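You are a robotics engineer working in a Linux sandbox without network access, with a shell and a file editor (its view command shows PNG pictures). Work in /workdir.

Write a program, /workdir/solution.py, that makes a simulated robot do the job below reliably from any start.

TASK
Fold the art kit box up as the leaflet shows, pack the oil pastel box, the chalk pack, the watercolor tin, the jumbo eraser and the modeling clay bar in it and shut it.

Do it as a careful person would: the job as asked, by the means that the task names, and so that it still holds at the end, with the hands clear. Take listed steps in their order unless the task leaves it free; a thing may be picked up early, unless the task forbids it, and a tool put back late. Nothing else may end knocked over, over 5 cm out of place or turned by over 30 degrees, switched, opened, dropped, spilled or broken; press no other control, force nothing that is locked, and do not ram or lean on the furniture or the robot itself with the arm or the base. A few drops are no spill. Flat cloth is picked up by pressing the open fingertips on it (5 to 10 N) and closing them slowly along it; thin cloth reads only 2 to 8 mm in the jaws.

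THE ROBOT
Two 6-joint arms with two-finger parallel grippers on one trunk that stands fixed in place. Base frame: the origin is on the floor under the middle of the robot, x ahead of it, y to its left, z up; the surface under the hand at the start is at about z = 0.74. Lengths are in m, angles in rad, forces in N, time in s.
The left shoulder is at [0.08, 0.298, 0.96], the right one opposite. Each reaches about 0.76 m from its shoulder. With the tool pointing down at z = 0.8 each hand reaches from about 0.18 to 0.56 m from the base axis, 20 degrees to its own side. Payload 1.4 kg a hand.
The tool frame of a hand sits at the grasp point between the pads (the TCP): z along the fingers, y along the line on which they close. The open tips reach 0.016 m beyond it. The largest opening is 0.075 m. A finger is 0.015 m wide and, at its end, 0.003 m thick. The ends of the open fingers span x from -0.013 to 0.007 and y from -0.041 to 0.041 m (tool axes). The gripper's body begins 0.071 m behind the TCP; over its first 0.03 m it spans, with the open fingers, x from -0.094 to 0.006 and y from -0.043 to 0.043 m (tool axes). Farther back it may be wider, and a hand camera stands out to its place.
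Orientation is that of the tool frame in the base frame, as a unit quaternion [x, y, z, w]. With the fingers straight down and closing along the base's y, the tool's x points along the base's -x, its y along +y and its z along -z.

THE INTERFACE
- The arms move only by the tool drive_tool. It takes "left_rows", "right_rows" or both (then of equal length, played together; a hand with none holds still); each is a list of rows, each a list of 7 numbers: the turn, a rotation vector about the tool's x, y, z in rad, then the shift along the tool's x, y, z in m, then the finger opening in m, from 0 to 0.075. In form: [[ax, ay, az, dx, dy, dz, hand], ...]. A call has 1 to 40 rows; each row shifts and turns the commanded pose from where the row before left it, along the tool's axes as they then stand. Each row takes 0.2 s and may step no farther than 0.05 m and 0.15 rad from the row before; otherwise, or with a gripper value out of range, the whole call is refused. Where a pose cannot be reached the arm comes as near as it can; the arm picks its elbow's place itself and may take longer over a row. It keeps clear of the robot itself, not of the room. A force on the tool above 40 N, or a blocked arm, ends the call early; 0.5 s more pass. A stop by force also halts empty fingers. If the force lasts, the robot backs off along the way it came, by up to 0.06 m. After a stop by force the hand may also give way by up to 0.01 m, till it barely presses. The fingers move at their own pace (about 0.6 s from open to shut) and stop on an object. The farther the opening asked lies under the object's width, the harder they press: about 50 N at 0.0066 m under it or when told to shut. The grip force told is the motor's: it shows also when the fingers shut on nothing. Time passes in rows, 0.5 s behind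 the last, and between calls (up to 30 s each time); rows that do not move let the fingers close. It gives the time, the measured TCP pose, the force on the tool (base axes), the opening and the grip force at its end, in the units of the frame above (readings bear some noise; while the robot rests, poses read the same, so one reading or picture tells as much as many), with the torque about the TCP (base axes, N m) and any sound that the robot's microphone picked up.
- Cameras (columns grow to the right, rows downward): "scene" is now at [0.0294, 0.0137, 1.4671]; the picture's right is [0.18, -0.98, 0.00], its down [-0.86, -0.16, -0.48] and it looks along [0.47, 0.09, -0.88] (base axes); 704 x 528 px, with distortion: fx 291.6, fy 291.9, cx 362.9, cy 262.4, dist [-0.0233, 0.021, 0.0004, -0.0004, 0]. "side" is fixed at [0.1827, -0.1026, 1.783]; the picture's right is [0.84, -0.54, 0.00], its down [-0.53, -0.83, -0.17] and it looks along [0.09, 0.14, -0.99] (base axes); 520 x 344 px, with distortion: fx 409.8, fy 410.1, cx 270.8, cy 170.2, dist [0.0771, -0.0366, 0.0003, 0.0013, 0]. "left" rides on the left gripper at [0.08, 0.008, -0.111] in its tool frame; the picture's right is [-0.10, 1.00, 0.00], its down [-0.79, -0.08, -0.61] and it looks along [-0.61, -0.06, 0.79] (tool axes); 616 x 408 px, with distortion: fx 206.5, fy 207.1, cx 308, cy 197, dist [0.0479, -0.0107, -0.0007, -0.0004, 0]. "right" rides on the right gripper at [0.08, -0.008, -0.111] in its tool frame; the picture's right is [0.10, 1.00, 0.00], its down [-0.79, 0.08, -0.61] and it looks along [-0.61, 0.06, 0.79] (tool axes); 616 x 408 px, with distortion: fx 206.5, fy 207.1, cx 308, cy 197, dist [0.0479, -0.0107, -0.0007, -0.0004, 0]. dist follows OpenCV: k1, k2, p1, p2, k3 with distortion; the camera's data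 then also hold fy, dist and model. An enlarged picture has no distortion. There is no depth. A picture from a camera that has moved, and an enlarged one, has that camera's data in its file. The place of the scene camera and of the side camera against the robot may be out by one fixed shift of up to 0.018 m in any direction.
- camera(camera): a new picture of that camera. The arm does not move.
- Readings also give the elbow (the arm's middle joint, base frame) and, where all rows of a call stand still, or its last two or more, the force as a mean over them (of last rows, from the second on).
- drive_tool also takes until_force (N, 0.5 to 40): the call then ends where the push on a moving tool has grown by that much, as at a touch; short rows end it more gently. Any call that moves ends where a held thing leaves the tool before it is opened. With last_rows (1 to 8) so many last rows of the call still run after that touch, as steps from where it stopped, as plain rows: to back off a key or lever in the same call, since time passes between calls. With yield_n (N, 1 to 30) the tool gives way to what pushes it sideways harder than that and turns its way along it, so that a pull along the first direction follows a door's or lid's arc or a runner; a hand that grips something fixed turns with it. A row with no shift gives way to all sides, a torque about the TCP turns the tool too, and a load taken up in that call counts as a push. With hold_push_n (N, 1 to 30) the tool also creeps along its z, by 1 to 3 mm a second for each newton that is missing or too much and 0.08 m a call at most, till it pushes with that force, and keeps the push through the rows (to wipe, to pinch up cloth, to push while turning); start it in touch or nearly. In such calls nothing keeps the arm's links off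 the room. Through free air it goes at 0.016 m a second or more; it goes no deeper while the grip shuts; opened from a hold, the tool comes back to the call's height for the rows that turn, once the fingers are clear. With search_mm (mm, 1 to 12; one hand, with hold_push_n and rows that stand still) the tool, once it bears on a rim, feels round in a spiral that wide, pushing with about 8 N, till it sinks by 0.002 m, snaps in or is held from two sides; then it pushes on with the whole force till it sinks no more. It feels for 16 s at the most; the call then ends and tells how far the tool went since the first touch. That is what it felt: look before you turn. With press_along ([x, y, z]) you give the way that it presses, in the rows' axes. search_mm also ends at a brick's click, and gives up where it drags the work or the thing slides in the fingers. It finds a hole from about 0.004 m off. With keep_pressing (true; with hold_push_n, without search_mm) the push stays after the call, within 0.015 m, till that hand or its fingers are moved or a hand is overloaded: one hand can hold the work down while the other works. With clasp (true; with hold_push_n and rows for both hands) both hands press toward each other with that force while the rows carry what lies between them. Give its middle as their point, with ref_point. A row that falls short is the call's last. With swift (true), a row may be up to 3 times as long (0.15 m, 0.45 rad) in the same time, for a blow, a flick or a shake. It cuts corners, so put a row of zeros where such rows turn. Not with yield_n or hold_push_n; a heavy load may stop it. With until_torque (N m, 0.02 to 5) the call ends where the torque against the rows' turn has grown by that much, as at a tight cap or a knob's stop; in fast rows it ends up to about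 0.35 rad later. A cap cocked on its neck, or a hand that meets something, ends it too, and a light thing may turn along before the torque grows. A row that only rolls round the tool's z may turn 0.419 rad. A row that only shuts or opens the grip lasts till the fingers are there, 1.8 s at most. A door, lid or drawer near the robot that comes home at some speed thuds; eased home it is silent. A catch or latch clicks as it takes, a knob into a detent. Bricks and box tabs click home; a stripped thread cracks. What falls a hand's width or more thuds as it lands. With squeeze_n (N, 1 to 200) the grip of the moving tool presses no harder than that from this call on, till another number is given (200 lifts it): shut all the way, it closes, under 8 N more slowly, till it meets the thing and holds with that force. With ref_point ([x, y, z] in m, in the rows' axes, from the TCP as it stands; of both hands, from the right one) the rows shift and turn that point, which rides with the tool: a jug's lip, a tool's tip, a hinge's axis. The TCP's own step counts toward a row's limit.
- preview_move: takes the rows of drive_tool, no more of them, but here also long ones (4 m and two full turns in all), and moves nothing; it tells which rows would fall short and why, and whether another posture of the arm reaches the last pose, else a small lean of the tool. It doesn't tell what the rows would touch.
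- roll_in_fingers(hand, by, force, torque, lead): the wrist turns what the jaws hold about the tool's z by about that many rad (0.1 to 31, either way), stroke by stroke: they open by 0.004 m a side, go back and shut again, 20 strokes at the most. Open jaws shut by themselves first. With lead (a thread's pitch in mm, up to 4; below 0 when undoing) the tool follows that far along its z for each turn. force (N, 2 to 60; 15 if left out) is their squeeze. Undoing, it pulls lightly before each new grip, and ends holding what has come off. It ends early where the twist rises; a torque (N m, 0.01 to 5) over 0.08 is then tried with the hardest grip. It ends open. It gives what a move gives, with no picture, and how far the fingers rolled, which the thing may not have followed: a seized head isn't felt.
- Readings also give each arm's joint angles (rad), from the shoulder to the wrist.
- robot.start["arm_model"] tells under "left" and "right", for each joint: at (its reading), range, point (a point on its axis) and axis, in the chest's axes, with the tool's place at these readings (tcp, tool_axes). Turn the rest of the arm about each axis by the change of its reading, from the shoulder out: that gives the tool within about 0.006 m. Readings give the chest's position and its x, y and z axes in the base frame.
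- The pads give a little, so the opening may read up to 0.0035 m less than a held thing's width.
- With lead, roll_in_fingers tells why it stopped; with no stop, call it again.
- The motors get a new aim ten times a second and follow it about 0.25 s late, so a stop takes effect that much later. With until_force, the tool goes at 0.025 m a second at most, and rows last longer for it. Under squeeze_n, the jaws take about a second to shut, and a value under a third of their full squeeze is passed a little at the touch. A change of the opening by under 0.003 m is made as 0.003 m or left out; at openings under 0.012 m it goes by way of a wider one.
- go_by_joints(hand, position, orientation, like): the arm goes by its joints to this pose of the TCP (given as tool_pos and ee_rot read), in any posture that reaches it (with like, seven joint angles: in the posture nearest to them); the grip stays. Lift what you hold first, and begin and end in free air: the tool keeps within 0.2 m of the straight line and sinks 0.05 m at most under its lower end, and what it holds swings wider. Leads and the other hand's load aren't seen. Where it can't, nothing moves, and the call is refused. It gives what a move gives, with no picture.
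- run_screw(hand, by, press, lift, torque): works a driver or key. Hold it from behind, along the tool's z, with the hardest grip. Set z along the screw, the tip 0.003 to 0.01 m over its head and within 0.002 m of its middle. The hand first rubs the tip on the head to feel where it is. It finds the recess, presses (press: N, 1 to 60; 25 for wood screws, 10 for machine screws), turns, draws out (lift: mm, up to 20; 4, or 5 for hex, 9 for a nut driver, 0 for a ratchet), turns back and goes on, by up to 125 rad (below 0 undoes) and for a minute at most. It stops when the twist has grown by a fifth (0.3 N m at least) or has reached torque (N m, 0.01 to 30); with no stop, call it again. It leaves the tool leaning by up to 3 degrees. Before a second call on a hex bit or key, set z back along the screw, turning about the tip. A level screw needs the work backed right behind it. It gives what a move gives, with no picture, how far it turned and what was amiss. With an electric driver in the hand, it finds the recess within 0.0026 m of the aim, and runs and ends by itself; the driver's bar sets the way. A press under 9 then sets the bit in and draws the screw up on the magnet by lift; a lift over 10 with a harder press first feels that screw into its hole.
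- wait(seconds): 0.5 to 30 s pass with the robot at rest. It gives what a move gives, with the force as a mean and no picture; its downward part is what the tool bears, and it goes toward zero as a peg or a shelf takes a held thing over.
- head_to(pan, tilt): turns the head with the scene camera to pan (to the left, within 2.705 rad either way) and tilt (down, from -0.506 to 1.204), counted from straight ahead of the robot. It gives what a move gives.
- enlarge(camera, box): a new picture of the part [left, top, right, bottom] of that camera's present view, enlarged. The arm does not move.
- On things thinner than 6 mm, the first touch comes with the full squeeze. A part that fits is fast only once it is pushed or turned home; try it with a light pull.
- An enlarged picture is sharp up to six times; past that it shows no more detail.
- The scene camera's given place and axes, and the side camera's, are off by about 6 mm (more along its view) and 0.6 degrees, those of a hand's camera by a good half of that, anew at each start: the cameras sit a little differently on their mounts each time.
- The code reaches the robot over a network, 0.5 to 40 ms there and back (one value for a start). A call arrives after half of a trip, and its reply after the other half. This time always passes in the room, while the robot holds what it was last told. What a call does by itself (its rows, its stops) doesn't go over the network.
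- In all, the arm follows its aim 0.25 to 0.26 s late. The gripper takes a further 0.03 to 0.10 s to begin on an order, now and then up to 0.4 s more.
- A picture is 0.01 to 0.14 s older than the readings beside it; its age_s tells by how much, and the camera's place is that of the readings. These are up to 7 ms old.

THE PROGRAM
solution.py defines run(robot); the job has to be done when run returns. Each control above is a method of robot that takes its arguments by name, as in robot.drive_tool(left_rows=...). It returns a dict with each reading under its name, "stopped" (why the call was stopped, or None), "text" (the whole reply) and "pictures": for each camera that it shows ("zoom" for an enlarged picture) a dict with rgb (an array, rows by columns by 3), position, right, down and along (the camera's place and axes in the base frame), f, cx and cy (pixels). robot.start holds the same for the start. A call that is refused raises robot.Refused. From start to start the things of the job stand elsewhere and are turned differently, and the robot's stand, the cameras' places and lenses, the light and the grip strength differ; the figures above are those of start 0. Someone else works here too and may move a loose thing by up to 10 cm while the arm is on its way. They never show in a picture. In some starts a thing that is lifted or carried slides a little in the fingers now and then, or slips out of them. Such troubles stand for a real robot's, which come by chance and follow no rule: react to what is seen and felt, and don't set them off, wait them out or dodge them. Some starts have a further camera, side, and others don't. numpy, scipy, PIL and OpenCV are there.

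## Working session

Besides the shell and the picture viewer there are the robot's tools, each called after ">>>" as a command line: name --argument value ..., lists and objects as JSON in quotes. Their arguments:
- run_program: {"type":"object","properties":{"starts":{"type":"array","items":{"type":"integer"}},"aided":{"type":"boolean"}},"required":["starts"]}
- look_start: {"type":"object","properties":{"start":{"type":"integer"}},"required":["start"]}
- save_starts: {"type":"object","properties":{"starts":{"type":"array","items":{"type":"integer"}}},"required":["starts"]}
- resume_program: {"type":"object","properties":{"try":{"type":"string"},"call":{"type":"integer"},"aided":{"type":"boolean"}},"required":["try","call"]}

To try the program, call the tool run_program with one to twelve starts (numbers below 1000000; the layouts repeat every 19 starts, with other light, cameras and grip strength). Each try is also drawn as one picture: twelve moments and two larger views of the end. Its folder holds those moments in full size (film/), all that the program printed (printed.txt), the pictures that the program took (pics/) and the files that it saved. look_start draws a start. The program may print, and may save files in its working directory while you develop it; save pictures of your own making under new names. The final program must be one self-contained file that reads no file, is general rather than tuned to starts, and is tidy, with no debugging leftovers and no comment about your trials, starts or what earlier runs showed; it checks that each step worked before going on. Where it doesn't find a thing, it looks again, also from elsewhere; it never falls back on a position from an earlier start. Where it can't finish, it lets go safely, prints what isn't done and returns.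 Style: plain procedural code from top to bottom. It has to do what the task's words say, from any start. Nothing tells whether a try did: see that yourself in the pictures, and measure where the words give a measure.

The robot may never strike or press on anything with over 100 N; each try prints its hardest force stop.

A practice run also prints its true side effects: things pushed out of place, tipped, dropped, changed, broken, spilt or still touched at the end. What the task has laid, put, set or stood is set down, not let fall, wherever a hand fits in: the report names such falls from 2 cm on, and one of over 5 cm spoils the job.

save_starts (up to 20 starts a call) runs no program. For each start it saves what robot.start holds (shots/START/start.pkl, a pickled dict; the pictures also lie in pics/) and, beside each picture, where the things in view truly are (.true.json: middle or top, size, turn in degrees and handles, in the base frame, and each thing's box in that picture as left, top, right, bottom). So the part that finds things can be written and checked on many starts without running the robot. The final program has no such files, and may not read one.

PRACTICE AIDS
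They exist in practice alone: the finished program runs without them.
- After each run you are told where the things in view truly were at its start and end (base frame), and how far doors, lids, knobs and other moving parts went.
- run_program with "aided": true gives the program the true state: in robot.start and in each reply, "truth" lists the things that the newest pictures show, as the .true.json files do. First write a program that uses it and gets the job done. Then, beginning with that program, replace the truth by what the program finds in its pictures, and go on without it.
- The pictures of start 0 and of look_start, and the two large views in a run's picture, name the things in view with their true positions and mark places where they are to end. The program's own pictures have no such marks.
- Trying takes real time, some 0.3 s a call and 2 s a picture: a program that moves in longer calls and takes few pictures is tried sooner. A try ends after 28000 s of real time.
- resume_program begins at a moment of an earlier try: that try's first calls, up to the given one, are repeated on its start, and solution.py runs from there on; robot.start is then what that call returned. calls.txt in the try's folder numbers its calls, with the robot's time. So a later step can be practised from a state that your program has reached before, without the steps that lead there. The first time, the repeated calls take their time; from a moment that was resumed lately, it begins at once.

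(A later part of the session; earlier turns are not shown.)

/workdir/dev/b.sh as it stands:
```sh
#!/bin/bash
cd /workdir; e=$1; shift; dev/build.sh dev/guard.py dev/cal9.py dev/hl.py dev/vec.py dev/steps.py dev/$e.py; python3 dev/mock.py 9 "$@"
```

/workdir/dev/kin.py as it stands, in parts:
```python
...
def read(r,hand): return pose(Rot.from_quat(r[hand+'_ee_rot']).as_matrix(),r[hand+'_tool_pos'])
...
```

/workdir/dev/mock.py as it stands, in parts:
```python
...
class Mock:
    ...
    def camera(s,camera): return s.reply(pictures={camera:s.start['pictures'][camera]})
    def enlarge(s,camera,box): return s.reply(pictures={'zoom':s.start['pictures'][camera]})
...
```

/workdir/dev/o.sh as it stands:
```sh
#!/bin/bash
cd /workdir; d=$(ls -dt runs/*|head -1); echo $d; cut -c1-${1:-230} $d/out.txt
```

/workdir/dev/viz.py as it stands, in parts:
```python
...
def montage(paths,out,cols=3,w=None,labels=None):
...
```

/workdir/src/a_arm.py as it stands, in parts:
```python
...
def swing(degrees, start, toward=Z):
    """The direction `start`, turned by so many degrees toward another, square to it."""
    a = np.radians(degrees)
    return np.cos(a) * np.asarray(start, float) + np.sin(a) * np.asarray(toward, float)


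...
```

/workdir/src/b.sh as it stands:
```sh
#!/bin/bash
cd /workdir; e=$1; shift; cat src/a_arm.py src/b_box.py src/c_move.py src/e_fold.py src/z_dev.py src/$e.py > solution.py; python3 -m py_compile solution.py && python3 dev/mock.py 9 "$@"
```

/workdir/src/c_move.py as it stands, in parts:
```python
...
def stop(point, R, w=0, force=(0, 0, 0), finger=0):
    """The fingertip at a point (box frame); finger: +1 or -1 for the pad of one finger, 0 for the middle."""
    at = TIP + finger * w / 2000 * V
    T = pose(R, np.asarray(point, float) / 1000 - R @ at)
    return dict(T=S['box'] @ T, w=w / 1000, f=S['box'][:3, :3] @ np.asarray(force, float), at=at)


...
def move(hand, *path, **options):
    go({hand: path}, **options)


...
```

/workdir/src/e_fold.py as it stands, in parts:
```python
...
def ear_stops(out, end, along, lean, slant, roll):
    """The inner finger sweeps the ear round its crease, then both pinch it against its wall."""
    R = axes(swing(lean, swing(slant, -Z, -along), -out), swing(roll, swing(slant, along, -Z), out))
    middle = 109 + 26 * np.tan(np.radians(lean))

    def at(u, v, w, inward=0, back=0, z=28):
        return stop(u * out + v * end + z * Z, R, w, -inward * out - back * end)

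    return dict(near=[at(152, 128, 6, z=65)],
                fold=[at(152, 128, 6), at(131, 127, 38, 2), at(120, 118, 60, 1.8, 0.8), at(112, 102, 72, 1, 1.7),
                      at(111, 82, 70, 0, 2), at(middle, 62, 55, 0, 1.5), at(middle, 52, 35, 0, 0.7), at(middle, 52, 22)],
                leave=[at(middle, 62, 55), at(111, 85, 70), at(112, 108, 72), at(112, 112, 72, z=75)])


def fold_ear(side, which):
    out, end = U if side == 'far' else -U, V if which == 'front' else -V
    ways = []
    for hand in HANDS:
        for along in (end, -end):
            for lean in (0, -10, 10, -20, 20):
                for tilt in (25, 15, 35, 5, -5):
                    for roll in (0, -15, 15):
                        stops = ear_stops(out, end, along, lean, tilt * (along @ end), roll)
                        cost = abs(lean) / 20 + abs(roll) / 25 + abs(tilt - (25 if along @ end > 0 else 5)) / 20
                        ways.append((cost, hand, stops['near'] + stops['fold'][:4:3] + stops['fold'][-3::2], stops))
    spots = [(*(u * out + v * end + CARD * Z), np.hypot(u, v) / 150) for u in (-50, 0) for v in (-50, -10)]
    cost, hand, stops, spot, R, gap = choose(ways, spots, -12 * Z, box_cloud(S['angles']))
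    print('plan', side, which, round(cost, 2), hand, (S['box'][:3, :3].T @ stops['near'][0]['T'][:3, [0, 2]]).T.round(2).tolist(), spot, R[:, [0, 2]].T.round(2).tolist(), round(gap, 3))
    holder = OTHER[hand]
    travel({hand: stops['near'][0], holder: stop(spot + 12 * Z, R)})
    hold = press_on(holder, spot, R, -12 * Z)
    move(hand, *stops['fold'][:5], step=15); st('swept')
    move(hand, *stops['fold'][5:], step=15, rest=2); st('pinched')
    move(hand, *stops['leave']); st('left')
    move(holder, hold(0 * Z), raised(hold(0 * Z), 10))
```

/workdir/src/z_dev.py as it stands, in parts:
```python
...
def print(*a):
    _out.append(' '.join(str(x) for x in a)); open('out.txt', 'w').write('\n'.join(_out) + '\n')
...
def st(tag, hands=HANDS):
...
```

>>> resume_program --try "runs/044_start9" --call 80 --aided true

```text
start 9: the program ran to its end; ended at 219 s after 58 calls; force stops 0; side effects: none; picture: runs/045_start9/film.png
truly, at the start (base frame, m): art kit box middle [0.394, -0.123, 0.741], turned 172.0 degrees; oil pastel box middle [0.494, 0.243, 0.754], turned -76.0 degrees; art kit box inside top [0.394, -0.125, 0.743], turned 172.0 degrees; chalk pack middle [0.416, 0.239, 0.755], turned -80.0 degrees; watercolor tin middle [0.347, 0.213, 0.753], turned -76.0 degrees; jumbo eraser middle [0.281, 0.212, 0.754], turned -80.0 degrees; modeling clay bar middle [0.227, 0.188, 0.755], turned -76.0 degrees; art kit box right side middle [0.257, -0.105, 0.741], turned to 0.0 degrees (shut 90.0, open 0.0); art kit box right front ear middle [0.273, 0.012, 0.741], turned to -0.0 degrees (shut 90.0, open 0.0); art kit box front wall middle [0.41, -0.006, 0.741], turned to -0.0 degrees (shut 90.0, open 0.0); art kit box wall top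 middle [0.414, 0.024, 0.741], turned to -0.0 degrees (shut 90.0, open 0.0); supplies mat middle [0.366, 0.223, 0.742], turned -78.0 degrees; art kit box right back ear middle [0.242, -0.221, 0.741], turned to 0.0 degrees (shut 90.0, open 0.0); art kit box inner wall middle [0.418, 0.053, 0.741], turned to -0.0 degrees (shut 90.0, open 0.0); art kit box back wall middle [0.378, -0.24, 0.741], turned to -0.0 degrees (shut 90.0, open 0.0); art kit box left front ear middle [0.546, -0.025, 0.741], turned to -0.0 degrees (shut 90.0, open 0.0)
truly, at the end (base frame, m): art kit box middle [0.411, -0.126, 0.741], turned 171.0 degrees; oil pastel box middle [0.494, 0.243, 0.754], turned -76.0 degrees; art kit box inside top [0.411, -0.128, 0.743], turned 171.0 degrees; chalk pack middle [0.416, 0.239, 0.755], turned -80.0 degrees; watercolor tin middle [0.347, 0.213, 0.753], turned -76.0 degrees; jumbo eraser middle [0.281, 0.212, 0.754], turned -80.0 degrees; modeling clay bar middle [0.227, 0.188, 0.755], turned -76.0 degrees; art kit box lid flap middle [0.36, -0.462, 0.742], turned to 0.0 degrees (shut 90.0, open 0.0); art kit box right lid wing middle [0.25, -0.339, 0.742], turned to 0.2 degrees (shut 90.0, open 0.0); art kit box lid middle [0.377, -0.355, 0.742], turned to -0.0 degrees (shut 90.0, open 0.0); art kit box right back ear middle [0.277, -0.224, 0.767], turned to 5.6 degrees (shut 90.0, open 0.0); art kit box left lid wing middle [0.502, -0.377, 0.742], turned to 0.1 degrees (shut 90.0, open 0.0); art kit box back wall middle [0.393, -0.243, 0.742], turned to 0.0 degrees (shut 90.0, open 0.0); supplies mat middle [0.366, 0.223, 0.742], turned -78.0 degrees; art kit box left back ear middle [0.489, -0.229, 0.776], turned to 85.0 degrees (shut 90.0, open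 0.0); art kit box right side middle [0.291, -0.108, 0.766], turned to 69.0 degrees (shut 90.0, open 0.0)
truly, parts that move: art kit box right side turns from 90 (shut) to 0 (open) degrees: 0 at the start, 0 to 136.5 on the way, 69 at the end; art kit box right front ear turns from 90 (shut) to 0 (open) degrees: -0 at the start, -3.3 to 22.9 on the way, 7.6 at the end; art kit box front wall turns from 90 (shut) to 0 (open) degrees: -0 at the start, -4.3 to 0.6 on the way, 0.1 at the end; art kit box wall top turns from 90 (shut) to 0 (open) degrees: -0 at the start, -0 to 3.5 on the way, 0.3 at the end; art kit box right back ear turns from 90 (shut) to 0 (open) degrees: 0 at the start, -1 to 19.8 on the way, 5.6 at the end; art kit box inner wall turns from 90 (shut) to 0 (open) degrees: -0 at the start, -0 to 0.2 on the way, 0.2 at the end; art kit box back wall turns from 90 (shut) to 0 (open) degrees: -0 at the start, -0.3 to 1 on the way, 0 at the end; art kit box left front ear turns from 90 (shut) to 0 (open) degrees: -0 at the start, -1.3 to 21.2 on the way, 6.6 at the end
```

```bash
cd /workdir; dev/o.sh
```

```text
runs/045_start9
plan near front 0.33 left [[-0.0, 0.91, -0.42], [0.0, -0.42, -0.91]] [  0. -10.   3.] [[-0.5, -0.87, 0.0], [-0.12, 0.07, -0.99]] 0.028
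6 swept |l [-132 118 34] e[-21 36 6] F[3 -9 -11] w68 |r [3 -14 3] e[3 -4 4] F[-1 1 -14] w0 |box [3 -5 3] -8 1 near_front=23 back=1 near=104 far=70 front=-4 top=4 near_back=-1 far_back=-1
7 pinched |l [-120 69 22] e[-11 17 -6] F[1 -2 -1] w22 |r [7 -22 2] e[7 -12 2] F[-2 2 -13] w0 |box [8 -15 1] -6 0 near_front=9 near=101 back=0 front=-0 top=1
8 left |l [-118 110 77] e[-6 -2 2] F[1 1 -0] w72 |r [9 -19 2] e[9 -9 2] F[-2 2 -13] w0 |box [11 -12 1] -8 0 near=70
plan far front 1.43 left [[0.0, 0.91, -0.42], [0.34, -0.4, -0.85]] [  0. -10.   3.] [[-0.76, 0.6, 0.26], [-0.14, 0.24, -0.96]] 0.03
12 swept |l [143 107 55] e[32 25 27] F[-2 -6 -3] w71 |r [0 -12 4] e[0 -2 4] F[-0 1 -14] w0 |box [0 -1 1] -8 0 far_front=21 far=95 near=69
13 pinched |l [121 63 47] e[22 11 19] F[-1 -3 -3] w22 |r [0 -12 4] e[0 -2 4] F[-0 1 -14] w0 |box [0 -2 1] -8 0 far_front=7 far=104
14 left |l [107 114 63] e[-5 2 -12] F[-1 1 3] w72 |r [-1 -11 4] e[-1 -1 5] F[-0 1 -14] w0 |box [-2 -0 1] -7 0 far=71
plan near back 1.28 right [[0.0, -0.91, -0.42], [-0.17, 0.42, -0.89]] [ 0. 10.  3.] [[-0.81, 0.49, -0.31], [-0.0, -0.53, -0.85]] 0.049
18 swept |l [3 16 5] e[3 6 2] F[-0 -1 -14] w0 |r [-147 -116 38] e[-36 -34 10] F[1 9 -16] w71 |box [5 9 2] -9 0 near_back=20 near=96
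19 pinched |l [4 19 5] e[4 9 2] F[-0 -2 -14] w0 |r [-134 -91 28] e[-30 -39 0] F[1 7 -7] w22 |box [7 12 1] -10 0 near_back=8 near=94
20 left |l [7 17 5] e[7 7 2] F[-1 -1 -14] w0 |r [-113 -111 77] e[-1 1 2] F[0 -0 -1] w72 |box [10 9 1] -8 0 near_back=6 near=70 near_front=8
plan far back 0.74 right [[-0.0, 1.0, 0.09], [0.0, 0.09, -1.0]] [ 0. 10.  3.] [[0.51, 0.82, -0.24], [-0.0, -0.28, -0.96]] 0.035
25 swept |l [-2 10 6] e[-2 -0 3] F[0 0 -13] w0 |r [109 -77 26] e[-2 5 -2] F[-0 1 2] w72 |box [-1 -0 1] -9 0 far_back=109 far=76 near=69
26 pinched |l [-2 10 6] e[-2 -0 3] F[0 -0 -13] w0 |r [111 -58 28] e[2 -6 0] F[-0 1 -0] w20 |box [-1 -0 1] -9 0 far_back=159 far=79
27 left |l [-2 10 6] e[-2 -0 3] F[0 -0 -13] w0 |r [109 -113 73] e[-3 -1 -2] F[-0 -0 1] w72 |box [-1 -0 1] -9 0 far_back=85 far=71
box 0.411 -0.126 -9 far=71 near=69 far_front=7 near_front=8 far_back=85 near_back=6
```

```bash
cd /workdir; python3 - <<'EOF'
s=open('src/e_fold.py').read()
a=s.index("    middle = 109 + 26"); b=s.index("def fold_ear")
s=s[:a]+'''    middle = 109 + 26 * np.tan(np.radians(lean))
    lead = 5 + 26 * np.tan(np.radians(45 - slant)) if along @ end > 0 else 6

    def at(u, v, z, w, push=0, angle=0):
        return stop(u * out + (v + lead) * end + z * Z, R, w, push * swing(angle, -out, -end))

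    return dict(near=[at(152, 128, 65, 6)],
                fold=[at(152, 128, 20, 6), at(128, 128, 20, 32, 3.3), at(117, 123, 22, 54, 3.3, 25),
                      at(113, 110, 25, 70, 3, 50), at(112, 92, 28, 74, 2.5, 80), at(111, 75, 28, 70, 2, 90),
                      at(middle, 58, 28, 55, 1.5, 90), at(middle, 48, 28, 35, 0.7, 90), at(middle, 48, 28, 20)],
                leave=[at(middle, 58, 28, 55), at(111, 80, 28, 70), at(112, 102, 28, 72), at(112, 106, 75, 72)])


'''+s[b:]
s=s.replace("""    move(hand, *stops['fold'][:5], step=15); st('swept')
    move(hand, *stops['fold'][5:], step=15, rest=2); st('pinched')""","""    move(hand, *stops['fold'][:3], step=15); st('pushed')
    move(hand, *stops['fold'][3:5], step=15); st('swept')
    move(hand, *stops['fold'][5:], step=15, rest=2); st('pinched')""")
open('src/e_fold.py','w').write(s)
EOF
src/b.sh x2 runs/044_start9 20
```

```text
plan near front 0.33 left [[-0.0, 0.91, -0.42], [0.0, -0.42, -0.91]] [  0. -10.   3.] [[-0.5, -0.87, 0.0], [-0.12, 0.07, -0.99]] 0.031
plan far front 1.41 left [[0.0, 0.82, -0.57], [0.17, -0.56, -0.81]] [  0. -10.   3.] [[-0.93, 0.3, 0.21], [-0.14, 0.24, -0.96]] 0.034
plan near back 1.71 right [[0.0, -0.91, -0.42], [-0.34, 0.4, -0.85]] [ 0. 10.  3.] [[-0.99, -0.03, -0.13], [0.14, -0.24, -0.96]] 0.024
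plan far back 0.67 right [[0.0, 1.0, 0.09], [0.0, 0.09, -1.0]] [ 0. 10.  3.] [[0.18, 0.95, -0.27], [-0.0, -0.28, -0.96]] 0.023
mock ok 36 calls 79 s
```

>>> resume_program --try "runs/044_start9" --call 80 --aided true

```text
start 9: the program ran to its end; ended at 223 s after 66 calls; force stops 0; side effects: none; picture: runs/046_start9/film.png
truly, at the start (base frame, m): art kit box middle [0.394, -0.123, 0.741], turned 172.0 degrees; oil pastel box middle [0.494, 0.243, 0.754], turned -76.0 degrees; art kit box inside top [0.394, -0.125, 0.743], turned 172.0 degrees; chalk pack middle [0.416, 0.239, 0.755], turned -80.0 degrees; watercolor tin middle [0.347, 0.213, 0.753], turned -76.0 degrees; jumbo eraser middle [0.281, 0.212, 0.754], turned -80.0 degrees; modeling clay bar middle [0.227, 0.188, 0.755], turned -76.0 degrees; art kit box right side middle [0.257, -0.105, 0.741], turned to 0.0 degrees (shut 90.0, open 0.0); art kit box right front ear middle [0.273, 0.012, 0.741], turned to -0.0 degrees (shut 90.0, open 0.0); art kit box front wall middle [0.41, -0.006, 0.741], turned to -0.0 degrees (shut 90.0, open 0.0); art kit box wall top middle [0.414, 0.024, 0.741], turned to -0.0 degrees (shut 90.0, open 0.0); supplies mat middle [0.366, 0.223, 0.742], turned -78.0 degrees; art kit box right back ear middle [0.242, -0.221, 0.741], turned to 0.0 degrees (shut 90.0, open 0.0); art kit box inner wall middle [0.418, 0.053, 0.741], turned to -0.0 degrees (shut 90.0, open 0.0); art kit box back wall middle [0.378, -0.24, 0.741], turned to -0.0 degrees (shut 90.0, open 0.0); art kit box left front ear middle [0.546, -0.025, 0.741], turned to -0.0 degrees (shut 90.0, open 0.0)
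truly, at the end (base frame, m): art kit box middle [0.4, -0.111, 0.741], turned 170.0 degrees; oil pastel box middle [0.494, 0.243, 0.754], turned -76.0 degrees; art kit box inside top [0.399, -0.113, 0.743], turned 170.0 degrees; chalk pack middle [0.416, 0.239, 0.755], turned -80.0 degrees; watercolor tin middle [0.347, 0.213, 0.753], turned -76.0 degrees; jumbo eraser middle [0.281, 0.212, 0.754], turned -80.0 degrees; modeling clay bar middle [0.227, 0.188, 0.755], turned -76.0 degrees; art kit box lid flap middle [0.34, -0.446, 0.741], turned to 0.0 degrees (shut 90.0, open 0.0); art kit box lid middle [0.359, -0.339, 0.742], turned to -0.1 degrees (shut 90.0, open 0.0); art kit box right lid wing middle [0.233, -0.32, 0.742], turned to 0.1 degrees (shut 90.0, open 0.0); art kit box left lid wing middle [0.484, -0.365, 0.742], turned to 0.1 degrees (shut 90.0, open 0.0); supplies mat middle [0.366, 0.223, 0.742], turned -78.0 degrees; art kit box right back ear middle [0.287, -0.194, 0.776], turned to 64.6 degrees (shut 90.0, open 0.0); art kit box back wall middle [0.379, -0.228, 0.742], turned to 0.0 degrees (shut 90.0, open 0.0); art kit box left back ear middle [0.487, -0.244, 0.77], turned to 22.7 degrees (shut 90.0, open 0.0); art kit box right side middle [0.281, -0.09, 0.766], turned to 69.2 degrees (shut 90.0, open 0.0)
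truly, parts that move: art kit box right side turns from 90 (shut) to 0 (open) degrees: 0 at the start, 0 to 94.4 on the way, 69.2 at the end; art kit box right front ear turns from 90 (shut) to 0 (open) degrees: -0 at the start, -1 to 59.2 on the way, 26.2 at the end; art kit box front wall turns from 90 (shut) to 0 (open) degrees: -0 at the start, -0.5 to 0.3 on the way, 0.3 at the end; art kit box wall top turns from 90 (shut) to 0 (open) degrees: -0 at the start, -0 to 1 on the way, 0.9 at the end; art kit box right back ear turns from 90 (shut) to 0 (open) degrees: 0 at the start, -1 to 127.5 on the way, 64.6 at the end; art kit box inner wall turns from 90 (shut) to 0 (open) degrees: -0 at the start, -0 to -0 on the way, 0 at the end; art kit box back wall turns from 90 (shut) to 0 (open) degrees: -0 at the start, -0 to 0.2 on the way, 0 at the end; art kit box left front ear turns from 90 (shut) to 0 (open) degrees: -0 at the start, -1.3 to 161.3 on the way, 83.3 at the end
```

```bash
cd /workdir; dev/o.sh
```

```text
runs/046_start9
plan near front 0.33 left [[-0.0, 0.91, -0.42], [0.0, -0.42, -0.91]] [  0. -10.   3.] [[-0.5, -0.87, 0.0], [-0.12, 0.07, -0.99]] 0.031
6 pushed |l [-96 127 31] e[21 -11 9] F[1 -1 -1] w54 |r [0 -10 2] e[0 0 2] F[-0 0 -12] w0 |box [-0 -0 1] -8 0 near_front=59 far=70 near=85 far_back=-1 near_back=-1
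7 swept |l [-103 91 33] e[9 -15 5] F[-1 -0 2] w72 |r [0 -10 2] e[0 0 2] F[-0 0 -12] w0 |box [-0 -0 1] -8 0 near_front=26 near=69
8 pinched |l [-115 64 27] e[-6 2 -1] F[1 0 -0] w20 |r [0 -10 2] e[0 0 2] F[-0 0 -12] w0 |box [-0 -0 1] -8 0 near=78
9 left |l [-113 122 74] e[-1 1 -1] F[-0 -0 1] w72 |r [0 -10 2] e[0 0 2] F[-0 0 -12] w0 |box [-0 -0 1] -8 0 near=69
plan far front 1.41 left [[-0.0, 0.82, -0.57], [0.17, -0.56, -0.81]] [  0. -10.   3.] [[-0.93, 0.3, 0.21], [-0.14, 0.24, -0.96]] 0.034
13 pushed |l [122 138 22] e[5 5 -0] F[-3 -2 -2] w54 |r [0 -10 4] e[0 -0 4] F[-0 0 -13] w0 |box [-1 -0 2] -8 0 far_front=26 far=95
14 swept |l [108 92 33] e[-4 -10 5] F[0 -1 -1] w72 |r [-1 -11 4] e[-1 -1 4] F[-0 0 -13] w0 |box [-3 -1 1] -8 0 far_front=96 far=71 top=1
15 pinched |l [115 62 37] e[10 5 9] F[-0 -1 -2] w20 |r [-1 -11 4] e[-1 -1 4] F[-0 1 -14] w0 |box [-3 -1 1] -8 0 far_front=161 far=76
16 left |l [112 118 71] e[-0 2 -4] F[0 -0 0] w70 |r [-1 -11 4] e[-1 -1 5] F[-0 1 -13] w0 |box [-3 -1 1] -8 0 far_front=84 far=71
plan near back 1.69 right [[-0.0, -0.91, -0.42], [-0.34, 0.4, -0.85]] [ 0. 10.  3.] [[-0.79, 0.56, -0.25], [-0.0, -0.41, -0.91]] 0.029
20 pushed |l [0 9 5] e[0 -1 2] F[0 0 -12] w0 |r [-132 -140 33] e[-15 -3 11] F[2 3 -10] w53 |box [1 1 1] -7 0 near_back=26 near=94
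21 swept |l [3 17 5] e[3 7 2] F[-0 -1 -13] w0 |r [-142 -129 41] e[-30 -23 13] F[0 8 -11] w72 |box [5 10 1] -9 0 near_back=28
22 pinched |l [4 20 5] e[4 10 2] F[-0 -2 -13] w0 |r [-112 -75 28] e[-12 -13 -0] F[1 2 -1] w20 |box [6 13 1] -10 0 near_back=128 near=89
23 left |l [4 20 5] e[4 10 2] F[-0 -2 -13] w0 |r [-112 -121 75] e[-0 -0 -0] F[0 0 -0] w72 |box [6 13 1] -10 0 near_back=65 near=69
plan far back 0.66 right [[-0.0, 1.0, 0.09], [0.0, 0.09, -1.0]] [ 0. 10.  3.] [[0.76, 0.6, -0.26], [-0.14, -0.24, -0.96]] 0.023
28 pushed |l [-0 9 5] e[-0 -1 2] F[-0 0 -11] w0 |r [97 -126 16] e[-20 3 -6] F[-1 1 1] w53 |box [0 0 1] -10 0 far_back=54 far=83
29 swept |l [-0 9 5] e[-0 -1 2] F[-0 0 -11] w0 |r [107 -86 28] e[-5 12 0] F[0 0 0] w72 |box [0 0 1] -10 0 far_back=23 far=71
30 pinched |l [-0 9 5] e[-0 -1 2] F[-0 0 -12] w0 |r [114 -54 30] e[5 0 2] F[-0 0 -0] w20 |box [0 0 1] -10 0 far=78
31 left |l [-0 9 5] e[-0 -1 2] F[-0 0 -12] w0 |r [112 -111 73] e[0 1 -2] F[-0 -0 1] w71 |box [0 0 1] -10 0 far=71
box 0.400 -0.111 -10 far=71 near=69 far_front=83 near_front=26 far_back=23 near_back=65
```

```bash
cd /workdir; sed -n 75,150p runs/046_start9/calls.txt | grep -v preview | tr '\n' ';'; ls runs/046_start9/pics | tail -5; ls runs/046_start9/film; cat dev/viz.py
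```

```text
75 128.5 s drive_tool;77 137.2 s drive_tool;79 137.9 s drive_tool;80 137.9 s camera;81 138.6 s go_by_joints;82 139.3 s go_by_joints;83 139.3 s camera;85 147.0 s drive_tool;87 149.4 s drive_tool;89 151.3 s drive_tool;91 152.4 s drive_tool;93 154.6 s drive_tool;95 156.1 s drive_tool;97 157.6 s drive_tool;99 162.6 s drive_tool;101 164.9 s drive_tool;103 166.8 s drive_tool;105 167.9 s drive_tool;107 170.1 s drive_tool;109 171.6 s drive_tool;111 173.1 s drive_tool;113 179.7 s drive_tool;115 182.0 s drive_tool;117 184.0 s drive_tool;119 185.1 s drive_tool;121 187.2 s drive_tool;123 188.7 s drive_tool;125 190.3 s drive_tool;127 198.1 s drive_tool;129 203.4 s drive_tool;131 205.7 s drive_tool;133 207.7 s drive_tool;135 208.9 s drive_tool;137 211.0 s drive_tool;139 212.6 s drive_tool;141 214.1 s drive_tool;143 222.5 s drive_tool;144 222.5 s camera;145 222.6 s camera;146 222.6 s enlarge;174_side.png
175_side.json
175_side.png
176_zoom.json
176_zoom.png
00_138s.png
01_147s.png
02_156s.png
03_156s.png
04_165s.png
05_174s.png
06_184s.png
07_198s.png
08_209s.png
09_209s.png
10_223s.png
11_223s.png
import json, numpy as np, cv2, pickle, glob
from PIL import Image
def load(path):
    p=json.load(open(path.replace('.png','.json')))
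    for k in ['position','right','down','along']: p[k]=np.array(p[k],float)
    p['rgb']=np.array(Image.open(path).convert('RGB'))
    return p
def project(p,P):
    d=np.asarray(P,float)-p['position']
    z=d@p['along']; x=d@p['right']/z; y=d@p['down']/z
    if 'dist' in p:
        k1,k2,p1,p2,k3=p['dist']; r2=x*x+y*y; s=1+k1*r2+k2*r2*r2+k3*r2**3
        x,y=x*s+2*p1*x*y+p2*(r2+2*x*x), y*s+p1*(r2+2*y*y)+2*p2*x*y
    return np.stack([p['cx']+p['f']*x,p['cy']+p.get('fy',p['f'])*y],-1)
def montage(paths,out,cols=3,w=None,labels=None):
    ims=[Image.open(q).convert('RGB') if isinstance(q,str) else Image.fromarray(q) for q in paths]
    if w: ims=[im.resize((w,int(im.height*w/im.width)),Image.LANCZOS) for im in ims]
    W=max(i.width for i in ims); H=max(i.height for i in ims)
    M=Image.new('RGB',(W*cols,H*((len(ims)+cols-1)//cols)))
    from PIL import ImageDraw
    for j,im in enumerate(ims):
        d=ImageDraw.Draw(im); t=labels[j] if labels else (paths[j].split('/')[-1] if isinstance(paths[j],str) else '')
        d.rectangle([0,0,7*len(t),12],fill='black'); d.text((2,0),t,fill='yellow')
        M.paste(im,((j%cols)*W,(j//cols)*H))
    M.save(out)
```

```bash
cd /workdir; cat > dev/peek.sh <<'EOF'
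#!/bin/bash
# peek.sh x y z half : zoom pictures about a room point, no motion
cat > /workdir/solution.py <<EOT
import numpy as np
def run(robot):
    P = np.array([$1, $2, $3])
    for cam in ('side', 'scene', 'left', 'right'):
        p = robot.camera(camera=cam)['pictures'][cam]; d = P - p['position']; z = d @ p['along']
        if z < 0.02: continue
        u, v = p['cx'] + p['f'] * (d @ p['right']) / z, p['cy'] + p['f'] * (d @ p['down']) / z
        H, W = p['rgb'].shape[:2]; w = min(max($4 * p['f'] / z, W / 12), W / 2); h = w * H / W
        if not (-w < u < W + w and -h < v < H + h): continue
        u = np.clip(u, w, W - w); v = np.clip(v, h, H - h)
        robot.enlarge(camera=cam, box=[int(u - w), int(v - h), int(u + w), int(v + h)])
EOT
EOF
cat > dev/zooms.sh <<'EOF'
#!/bin/bash
cd /workdir; d=$(ls -dt runs/*|head -1); python3 - <<EOT
import sys, glob; sys.path.insert(0,'dev'); from viz import *
z=sorted(glob.glob('$d/pics/*_zoom.png'))[-${1:-4}:]; montage(z,'/tmp/m.png',cols=${2:-2},w=${3:-620}); print(z)
EOT
EOF
chmod +x dev/peek.sh dev/zooms.sh; dev/peek.sh 0.27 -0.23 0.78 0.1
```

```text
(no output)
```

>>> resume_program --try "runs/046_start9" --call 117

```text
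start 9: the program ran to its end; ended at 184 s after 8 calls; force stops 0; side effects: art box is still touched; art box right back ear is still touched; picture: runs/047_start9/film.png
truly, at the start (base frame, m): art kit box middle [0.394, -0.123, 0.741], turned 172.0 degrees; oil pastel box middle [0.494, 0.243, 0.754], turned -76.0 degrees; art kit box inside top [0.394, -0.125, 0.743], turned 172.0 degrees; chalk pack middle [0.416, 0.239, 0.755], turned -80.0 degrees; watercolor tin middle [0.347, 0.213, 0.753], turned -76.0 degrees; jumbo eraser middle [0.281, 0.212, 0.754], turned -80.0 degrees; modeling clay bar middle [0.227, 0.188, 0.755], turned -76.0 degrees; art kit box right side middle [0.257, -0.105, 0.741], turned to 0.0 degrees (shut 90.0, open 0.0); art kit box right front ear middle [0.273, 0.012, 0.741], turned to -0.0 degrees (shut 90.0, open 0.0); art kit box front wall middle [0.41, -0.006, 0.741], turned to -0.0 degrees (shut 90.0, open 0.0); art kit box wall top middle [0.414, 0.024, 0.741], turned to -0.0 degrees (shut 90.0, open 0.0); supplies mat middle [0.366, 0.223, 0.742], turned -78.0 degrees; art kit box right back ear middle [0.242, -0.221, 0.741], turned to 0.0 degrees (shut 90.0, open 0.0); art kit box inner wall middle [0.418, 0.053, 0.741], turned to -0.0 degrees (shut 90.0, open 0.0); art kit box back wall middle [0.378, -0.24, 0.741], turned to -0.0 degrees (shut 90.0, open 0.0); art kit box left front ear middle [0.546, -0.025, 0.741], turned to -0.0 degrees (shut 90.0, open 0.0)
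truly, at the end (base frame, m): art kit box middle [0.393, -0.122, 0.741], turned 173.0 degrees; oil pastel box middle [0.494, 0.243, 0.754], turned -76.0 degrees; art kit box inside top [0.393, -0.124, 0.743], turned 173.0 degrees; chalk pack middle [0.416, 0.239, 0.755], turned -80.0 degrees; watercolor tin middle [0.347, 0.213, 0.753], turned -76.0 degrees; jumbo eraser middle [0.281, 0.212, 0.754], turned -80.0 degrees; modeling clay bar middle [0.227, 0.188, 0.755], turned -76.0 degrees; art kit box right back ear middle [0.283, -0.223, 0.767], turned to 25.9 degrees (shut 90.0, open 0.0); art kit box right lid wing middle [0.236, -0.338, 0.742], turned to 0.0 degrees (shut 90.0, open 0.0); art kit box front wall middle [0.409, -0.005, 0.741], turned to -0.0 degrees (shut 90.0, open 0.0); art kit box right side middle [0.285, -0.108, 0.768], turned to 94.4 degrees (shut 90.0, open 0.0); art kit box left front ear middle [0.497, -0.044, 0.776], turned to 83.7 degrees (shut 90.0, open 0.0); art kit box left side middle [0.513, -0.138, 0.767], turned to 70.8 degrees (shut 90.0, open 0.0); art kit box wall top middle [0.413, 0.025, 0.742], turned to 1.0 degrees (shut 90.0, open 0.0); art kit box right front ear middle [0.312, 0.004, 0.767], turned to 26.2 degrees (shut 90.0, open 0.0); art kit box back wall middle [0.378, -0.24, 0.741], turned to -0.0 degrees (shut 90.0, open 0.0)
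truly, parts that move: art kit box right side turns from 90 (shut) to 0 (open) degrees: 0 at the start, 0 to 94.4 on the way, 94.4 at the end; art kit box right front ear turns from 90 (shut) to 0 (open) degrees: -0 at the start, -1 to 59.2 on the way, 26.2 at the end; art kit box front wall turns from 90 (shut) to 0 (open) degrees: -0 at the start, -0.5 to 0.1 on the way, -0 at the end; art kit box wall top turns from 90 (shut) to 0 (open) degrees: -0 at the start, -0 to 1 on the way, 1 at the end; art kit box right back ear turns from 90 (shut) to 0 (open) degrees: 0 at the start, -1 to 25.9 on the way, 25.9 at the end; art kit box inner wall turns from 90 (shut) to 0 (open) degrees: -0 at the start, -0 to -0 on the way, 0 at the end; art kit box back wall turns from 90 (shut) to 0 (open) degrees: -0 at the start, -0 to 0.2 on the way, -0 at the end; art kit box left front ear turns from 90 (shut) to 0 (open) degrees: -0 at the start, -1.3 to 161.3 on the way, 83.7 at the end
```

```bash
cd /workdir; dev/zooms.sh
```

```text
['runs/047_start9/pics/147_zoom.png', 'runs/047_start9/pics/149_zoom.png', 'runs/047_start9/pics/151_zoom.png', 'runs/047_start9/pics/153_zoom.png']
```

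View /tmp/m.png

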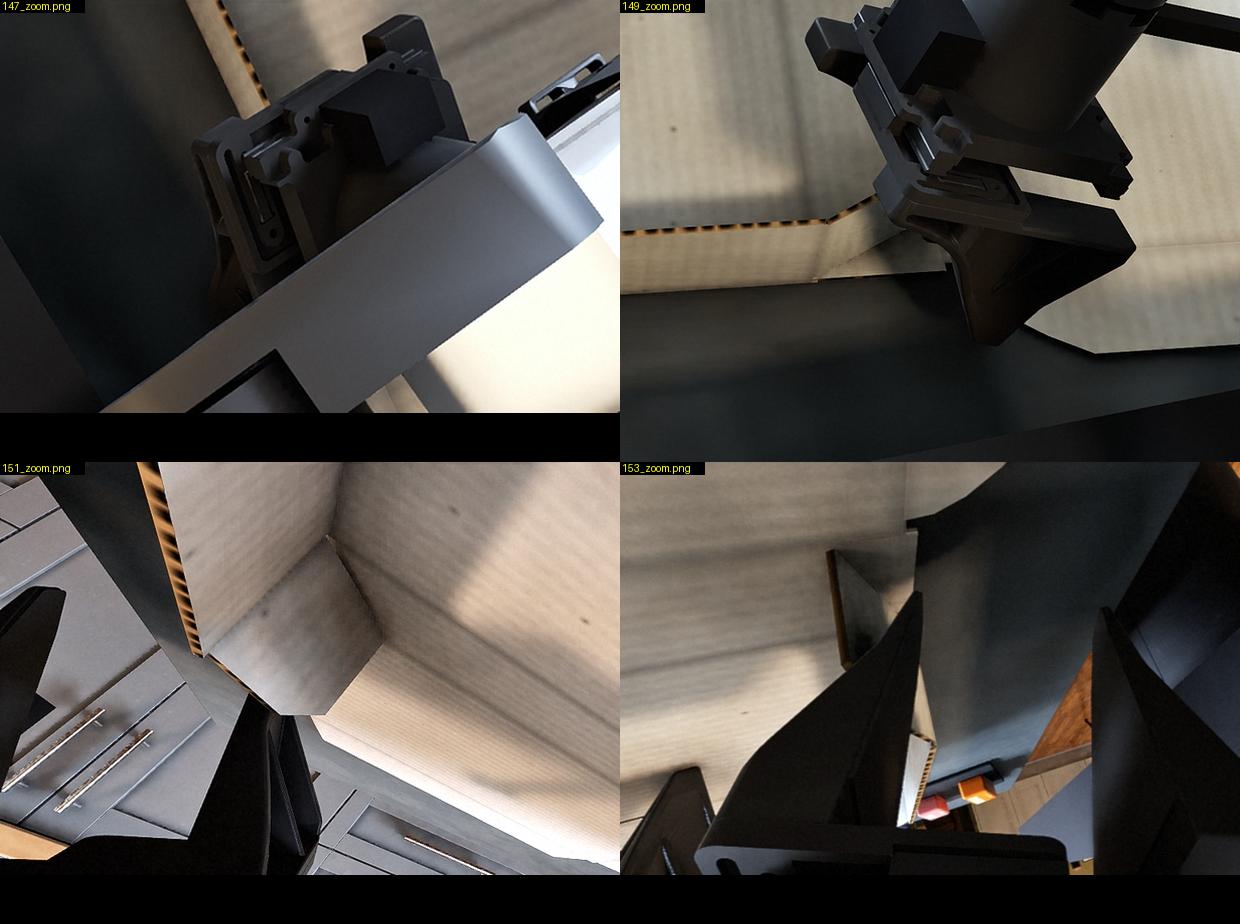

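```bash
cd /workdir; python3 - <<'EOF'
s=open('src/e_fold.py').read()
a=s.index("    middle = 109 + 26"); b=s.index("def fold_ear")
s=s[:a]+'''    slope = np.tan(np.radians(lean))
    middle, outside = 109 + 30 * slope, 154 + 24 * max(-slope, 0)
    lead = 5 + 20 * np.tan(np.radians(45 - slant)) if along @ end > 0 else 6

    def at(u, v, z, w, push=0, angle=0):
        return stop(u * out + (v + lead) * end + z * Z, R, w, push * swing(angle, -out, -end))

    return dict(near=[at(outside, 126, 65, 6)],
                fold=[at(outside, 126, 26, 6), at(142, 126, 26, 12), at(126, 126, 30, 28, 1.8), at(116, 121, 32, 50, 1.8, 25),
                      at(113, 108, 33, 66, 1.6, 50), at(113, 92, 33, 72, 1.5, 80), at(112, 75, 32, 68, 1.5, 90),
                      at(middle, 58, 31, 55, 1.2, 90), at(middle, 48, 30, 35, 0.6, 90), at(middle, 48, 30, 18)],
                leave=[at(middle, 58, 30, 55), at(111, 80, 32, 70), at(112, 102, 34, 72), at(112, 106, 78, 72)])


'''+s[b:]
s=s.replace("stops['fold'][:3], step=15); st('pushed')","stops['fold'][:4], step=15); st('pushed')").replace("stops['fold'][3:5]","stops['fold'][4:6]").replace("stops['fold'][5:], step=15, rest=2","stops['fold'][6:], step=15, rest=2")
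s=s.replace("cost = abs(lean) / 20 + abs(roll)","cost = abs(lean - 5) / 20 + abs(roll)")
open('src/e_fold.py','w').write(s)
EOF
src/b.sh x2 runs/044_start9 20
```

```text
plan near front 0.58 left [[-0.0, 0.91, -0.42], [0.0, -0.42, -0.91]] [  0. -10.   3.] [[-0.5, -0.87, 0.0], [-0.12, 0.07, -0.99]] 0.03
plan far front 1.66 left [[-0.0, 0.91, -0.42], [0.34, -0.4, -0.85]] [  0. -10.   3.] [[-0.93, 0.3, 0.21], [-0.14, 0.24, -0.96]] 0.026
plan near back 1.96 right [[0.0, -0.91, -0.42], [-0.34, 0.4, -0.85]] [ 0. 10.  3.] [[-0.99, -0.03, -0.13], [0.14, -0.24, -0.96]] 0.022
plan far back 0.92 right [[0.0, 1.0, 0.09], [0.0, 0.09, -1.0]] [ 0. 10.  3.] [[0.18, 0.95, -0.27], [-0.0, -0.28, -0.96]] 0.022
call 20 {'right BODY': np.float64(0.004)}
mock ok 36 calls 79 s
```

>>> resume_program --try "runs/044_start9" --call 80 --aided true

```text
start 9: the program ran to its end; ended at 223 s after 66 calls; force stops 0; side effects: none; picture: runs/048_start9/film.png
truly, at the start (base frame, m): art kit box middle [0.394, -0.123, 0.741], turned 172.0 degrees; oil pastel box middle [0.494, 0.243, 0.754], turned -76.0 degrees; art kit box inside top [0.394, -0.125, 0.743], turned 172.0 degrees; chalk pack middle [0.416, 0.239, 0.755], turned -80.0 degrees; watercolor tin middle [0.347, 0.213, 0.753], turned -76.0 degrees; jumbo eraser middle [0.281, 0.212, 0.754], turned -80.0 degrees; modeling clay bar middle [0.227, 0.188, 0.755], turned -76.0 degrees; art kit box right side middle [0.257, -0.105, 0.741], turned to 0.0 degrees (shut 90.0, open 0.0); art kit box right front ear middle [0.273, 0.012, 0.741], turned to -0.0 degrees (shut 90.0, open 0.0); art kit box front wall middle [0.41, -0.006, 0.741], turned to -0.0 degrees (shut 90.0, open 0.0); art kit box wall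 top middle [0.414, 0.024, 0.741], turned to -0.0 degrees (shut 90.0, open 0.0); supplies mat middle [0.366, 0.223, 0.742], turned -78.0 degrees; art kit box right back ear middle [0.242, -0.221, 0.741], turned to 0.0 degrees (shut 90.0, open 0.0); art kit box inner wall middle [0.418, 0.053, 0.741], turned to -0.0 degrees (shut 90.0, open 0.0); art kit box back wall middle [0.378, -0.24, 0.741], turned to -0.0 degrees (shut 90.0, open 0.0); art kit box left front ear middle [0.546, -0.025, 0.741], turned to -0.0 degrees (shut 90.0, open 0.0)
truly, at the end (base frame, m): art kit box middle [0.395, -0.122, 0.741], turned 172.0 degrees; oil pastel box middle [0.494, 0.243, 0.754], turned -76.0 degrees; art kit box inside top [0.394, -0.123, 0.743], turned 172.0 degrees; chalk pack middle [0.416, 0.239, 0.755], turned -80.0 degrees; watercolor tin middle [0.347, 0.213, 0.753], turned -76.0 degrees; jumbo eraser middle [0.281, 0.212, 0.754], turned -80.0 degrees; modeling clay bar middle [0.227, 0.188, 0.755], turned -76.0 degrees; art kit box lid flap middle [0.345, -0.458, 0.741], turned to 0.0 degrees (shut 90.0, open 0.0); art kit box right lid wing middle [0.234, -0.335, 0.742], turned to 0.0 degrees (shut 90.0, open 0.0); art kit box lid middle [0.361, -0.351, 0.742], turned to -0.0 degrees (shut 90.0, open 0.0); art kit box left lid wing middle [0.486, -0.373, 0.742], turned to 0.0 degrees (shut 90.0, open 0.0); art kit box back wall middle [0.377, -0.239, 0.742], turned to 0.0 degrees (shut 90.0, open 0.0); art kit box right back ear middle [0.289, -0.195, 0.777], turned to 90.7 degrees (shut 90.0, open 0.0); supplies mat middle [0.366, 0.223, 0.742], turned -78.0 degrees; art kit box left back ear middle [0.473, -0.226, 0.776], turned to 83.7 degrees (shut 90.0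, open 0.0); art kit box right side middle [0.275, -0.104, 0.766], turned to 69.1 degrees (shut 90.0, open 0.0)
truly, parts that move: art kit box right side turns from 90 (shut) to 0 (open) degrees: 0 at the start, 0 to 92 on the way, 69.1 at the end; art kit box right front ear turns from 90 (shut) to 0 (open) degrees: -0 at the start, -1 to 158.7 on the way, 83.9 at the end; art kit box front wall turns from 90 (shut) to 0 (open) degrees: -0 at the start, -0 to -0 on the way, -0 at the end; art kit box wall top turns from 90 (shut) to 0 (open) degrees: -0 at the start, -0 to 0.3 on the way, 0.3 at the end; art kit box right back ear turns from 90 (shut) to 0 (open) degrees: 0 at the start, -1 to 170.9 on the way, 90.7 at the end; art kit box inner wall turns from 90 (shut) to 0 (open) degrees: -0 at the start, -0 to -0 on the way, -0 at the end; art kit box back wall turns from 90 (shut) to 0 (open) degrees: -0 at the start, -0 to 0.1 on the way, 0 at the end; art kit box left front ear turns from 90 (shut) to 0 (open) degrees: -0 at the start, -1.3 to 157.3 on the way, 82.3 at the end
```

```bash
cd /workdir; dev/o.sh
```

```text
runs/048_start9
plan near front 0.58 left [[-0.0, 0.91, -0.42], [0.0, -0.42, -0.91]] [  0. -10.   3.] [[-0.5, -0.87, 0.0], [-0.12, 0.07, -0.99]] 0.03
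6 pushed |l [-110 130 33] e[6 -3 1] F[1 -0 -0] w50 |r [-1 -9 2] e[-1 1 2] F[-0 0 -13] w0 |box [-0 -0 1] -8 0 near_front=48 far=70 near=85 far_back=-1 near_back=-1
7 swept |l [-103 98 39] e[10 -7 6] F[-0 -1 -1] w72 |r [-1 -9 2] e[-1 1 2] F[-0 0 -13] w0 |box [-0 -0 1] -8 0 near_front=88 near=82
8 pinched |l [-112 64 33] e[-3 3 3] F[1 -1 -3] w16 |r [-1 -9 2] e[-1 1 2] F[-0 0 -13] w0 |box [-0 -0 1] -8 0 near_front=159 near=84
9 left |l [-114 120 77] e[-2 2 -1] F[-0 0 1] w72 |r [-1 -9 2] e[-1 1 2] F[-0 0 -13] w0 |box [-0 -0 1] -8 0 near_front=84 near=69
plan far front 1.66 left [[0.0, 0.91, -0.42], [0.34, -0.4, -0.85]] [  0. -10.   3.] [[-0.93, 0.3, 0.21], [-0.14, 0.24, -0.96]] 0.026
13 pushed |l [118 138 35] e[2 4 3] F[-1 -2 -1] w50 |r [-0 -11 4] e[-0 -1 4] F[-0 0 -13] w0 |box [0 0 1] -8 0 far_front=35 far=93
14 swept |l [112 100 39] e[-1 -5 6] F[1 -2 -2] w72 |r [-1 -10 4] e[-1 -0 4] F[-0 0 -13] w0 |box [0 0 1] -8 0 far_front=98 far=89
15 pinched |l [117 71 45] e[19 11 15] F[-1 -2 -2] w18 |r [-1 -10 4] e[-1 -0 4] F[-0 0 -13] w0 |box [0 0 1] -8 0 far_front=157 far=78
16 left |l [110 120 74] e[-2 2 -4] F[-0 0 1] w72 |r [-1 -10 4] e[-1 -0 4] F[-0 0 -13] w0 |box [0 0 1] -8 0 far_front=82 far=70
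plan near back 1.96 right [[-0.0, -0.91, -0.42], [-0.34, 0.4, -0.85]] [ 0. 10.  3.] [[-0.99, -0.03, -0.13], [0.14, -0.24, -0.96]] 0.022
20 pushed |l [1 8 4] e[1 -2 1] F[-0 1 -11] w0 |r [-119 -130 32] e[-3 3 0] F[2 -0 1] w50 |box [0 0 1] -8 0 near_back=51 near=92
21 swept |l [1 8 4] e[1 -2 1] F[-0 1 -11] w0 |r [-110 -99 32] e[3 5 -1] F[0 0 1] w72 |box [0 0 1] -8 0 near_back=101 near=91
22 pinched |l [1 8 4] e[1 -2 1] F[-0 1 -11] w0 |r [-115 -68 31] e[-16 -8 1] F[2 1 -1] w16 |box [0 0 1] -8 0 near_back=171 near=92
23 left |l [1 8 4] e[1 -2 1] F[-0 1 -11] w0 |r [-113 -118 78] e[-1 0 0] F[0 -0 1] w72 |box [0 0 1] -8 0 near_back=91 near=69
plan far back 0.92 right [[0.0, 1.0, 0.09], [-0.0, 0.09, -1.0]] [ 0. 10.  3.] [[0.18, 0.95, -0.27], [-0.0, -0.28, -0.96]] 0.022
28 pushed |l [-3 8 6] e[-3 -2 3] F[0 0 -12] w0 |r [109 -127 27] e[-7 0 -5] F[-1 0 2] w50 |box [0 0 1] -8 0 far_back=45 far=86
29 swept |l [-3 8 6] e[-3 -2 3] F[0 0 -12] w0 |r [109 -96 30] e[-4 2 -3] F[0 1 1] w72 |box [0 0 1] -8 0 far_back=83 far=76
30 pinched |l [-3 8 6] e[-3 -2 3] F[0 0 -12] w0 |r [115 -58 31] e[6 -4 1] F[-1 1 0] w18 |box [0 0 1] -8 0 far_back=161 far=78
31 left |l [-3 8 6] e[-3 -2 3] F[0 0 -12] w0 |r [111 -114 77] e[-1 -2 -1] F[0 0 0] w72 |box [0 0 1] -8 0 far_back=84 far=71
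box 0.395 -0.122 -8 far=71 near=69 far_front=82 near_front=84 far_back=84 near_back=91
```

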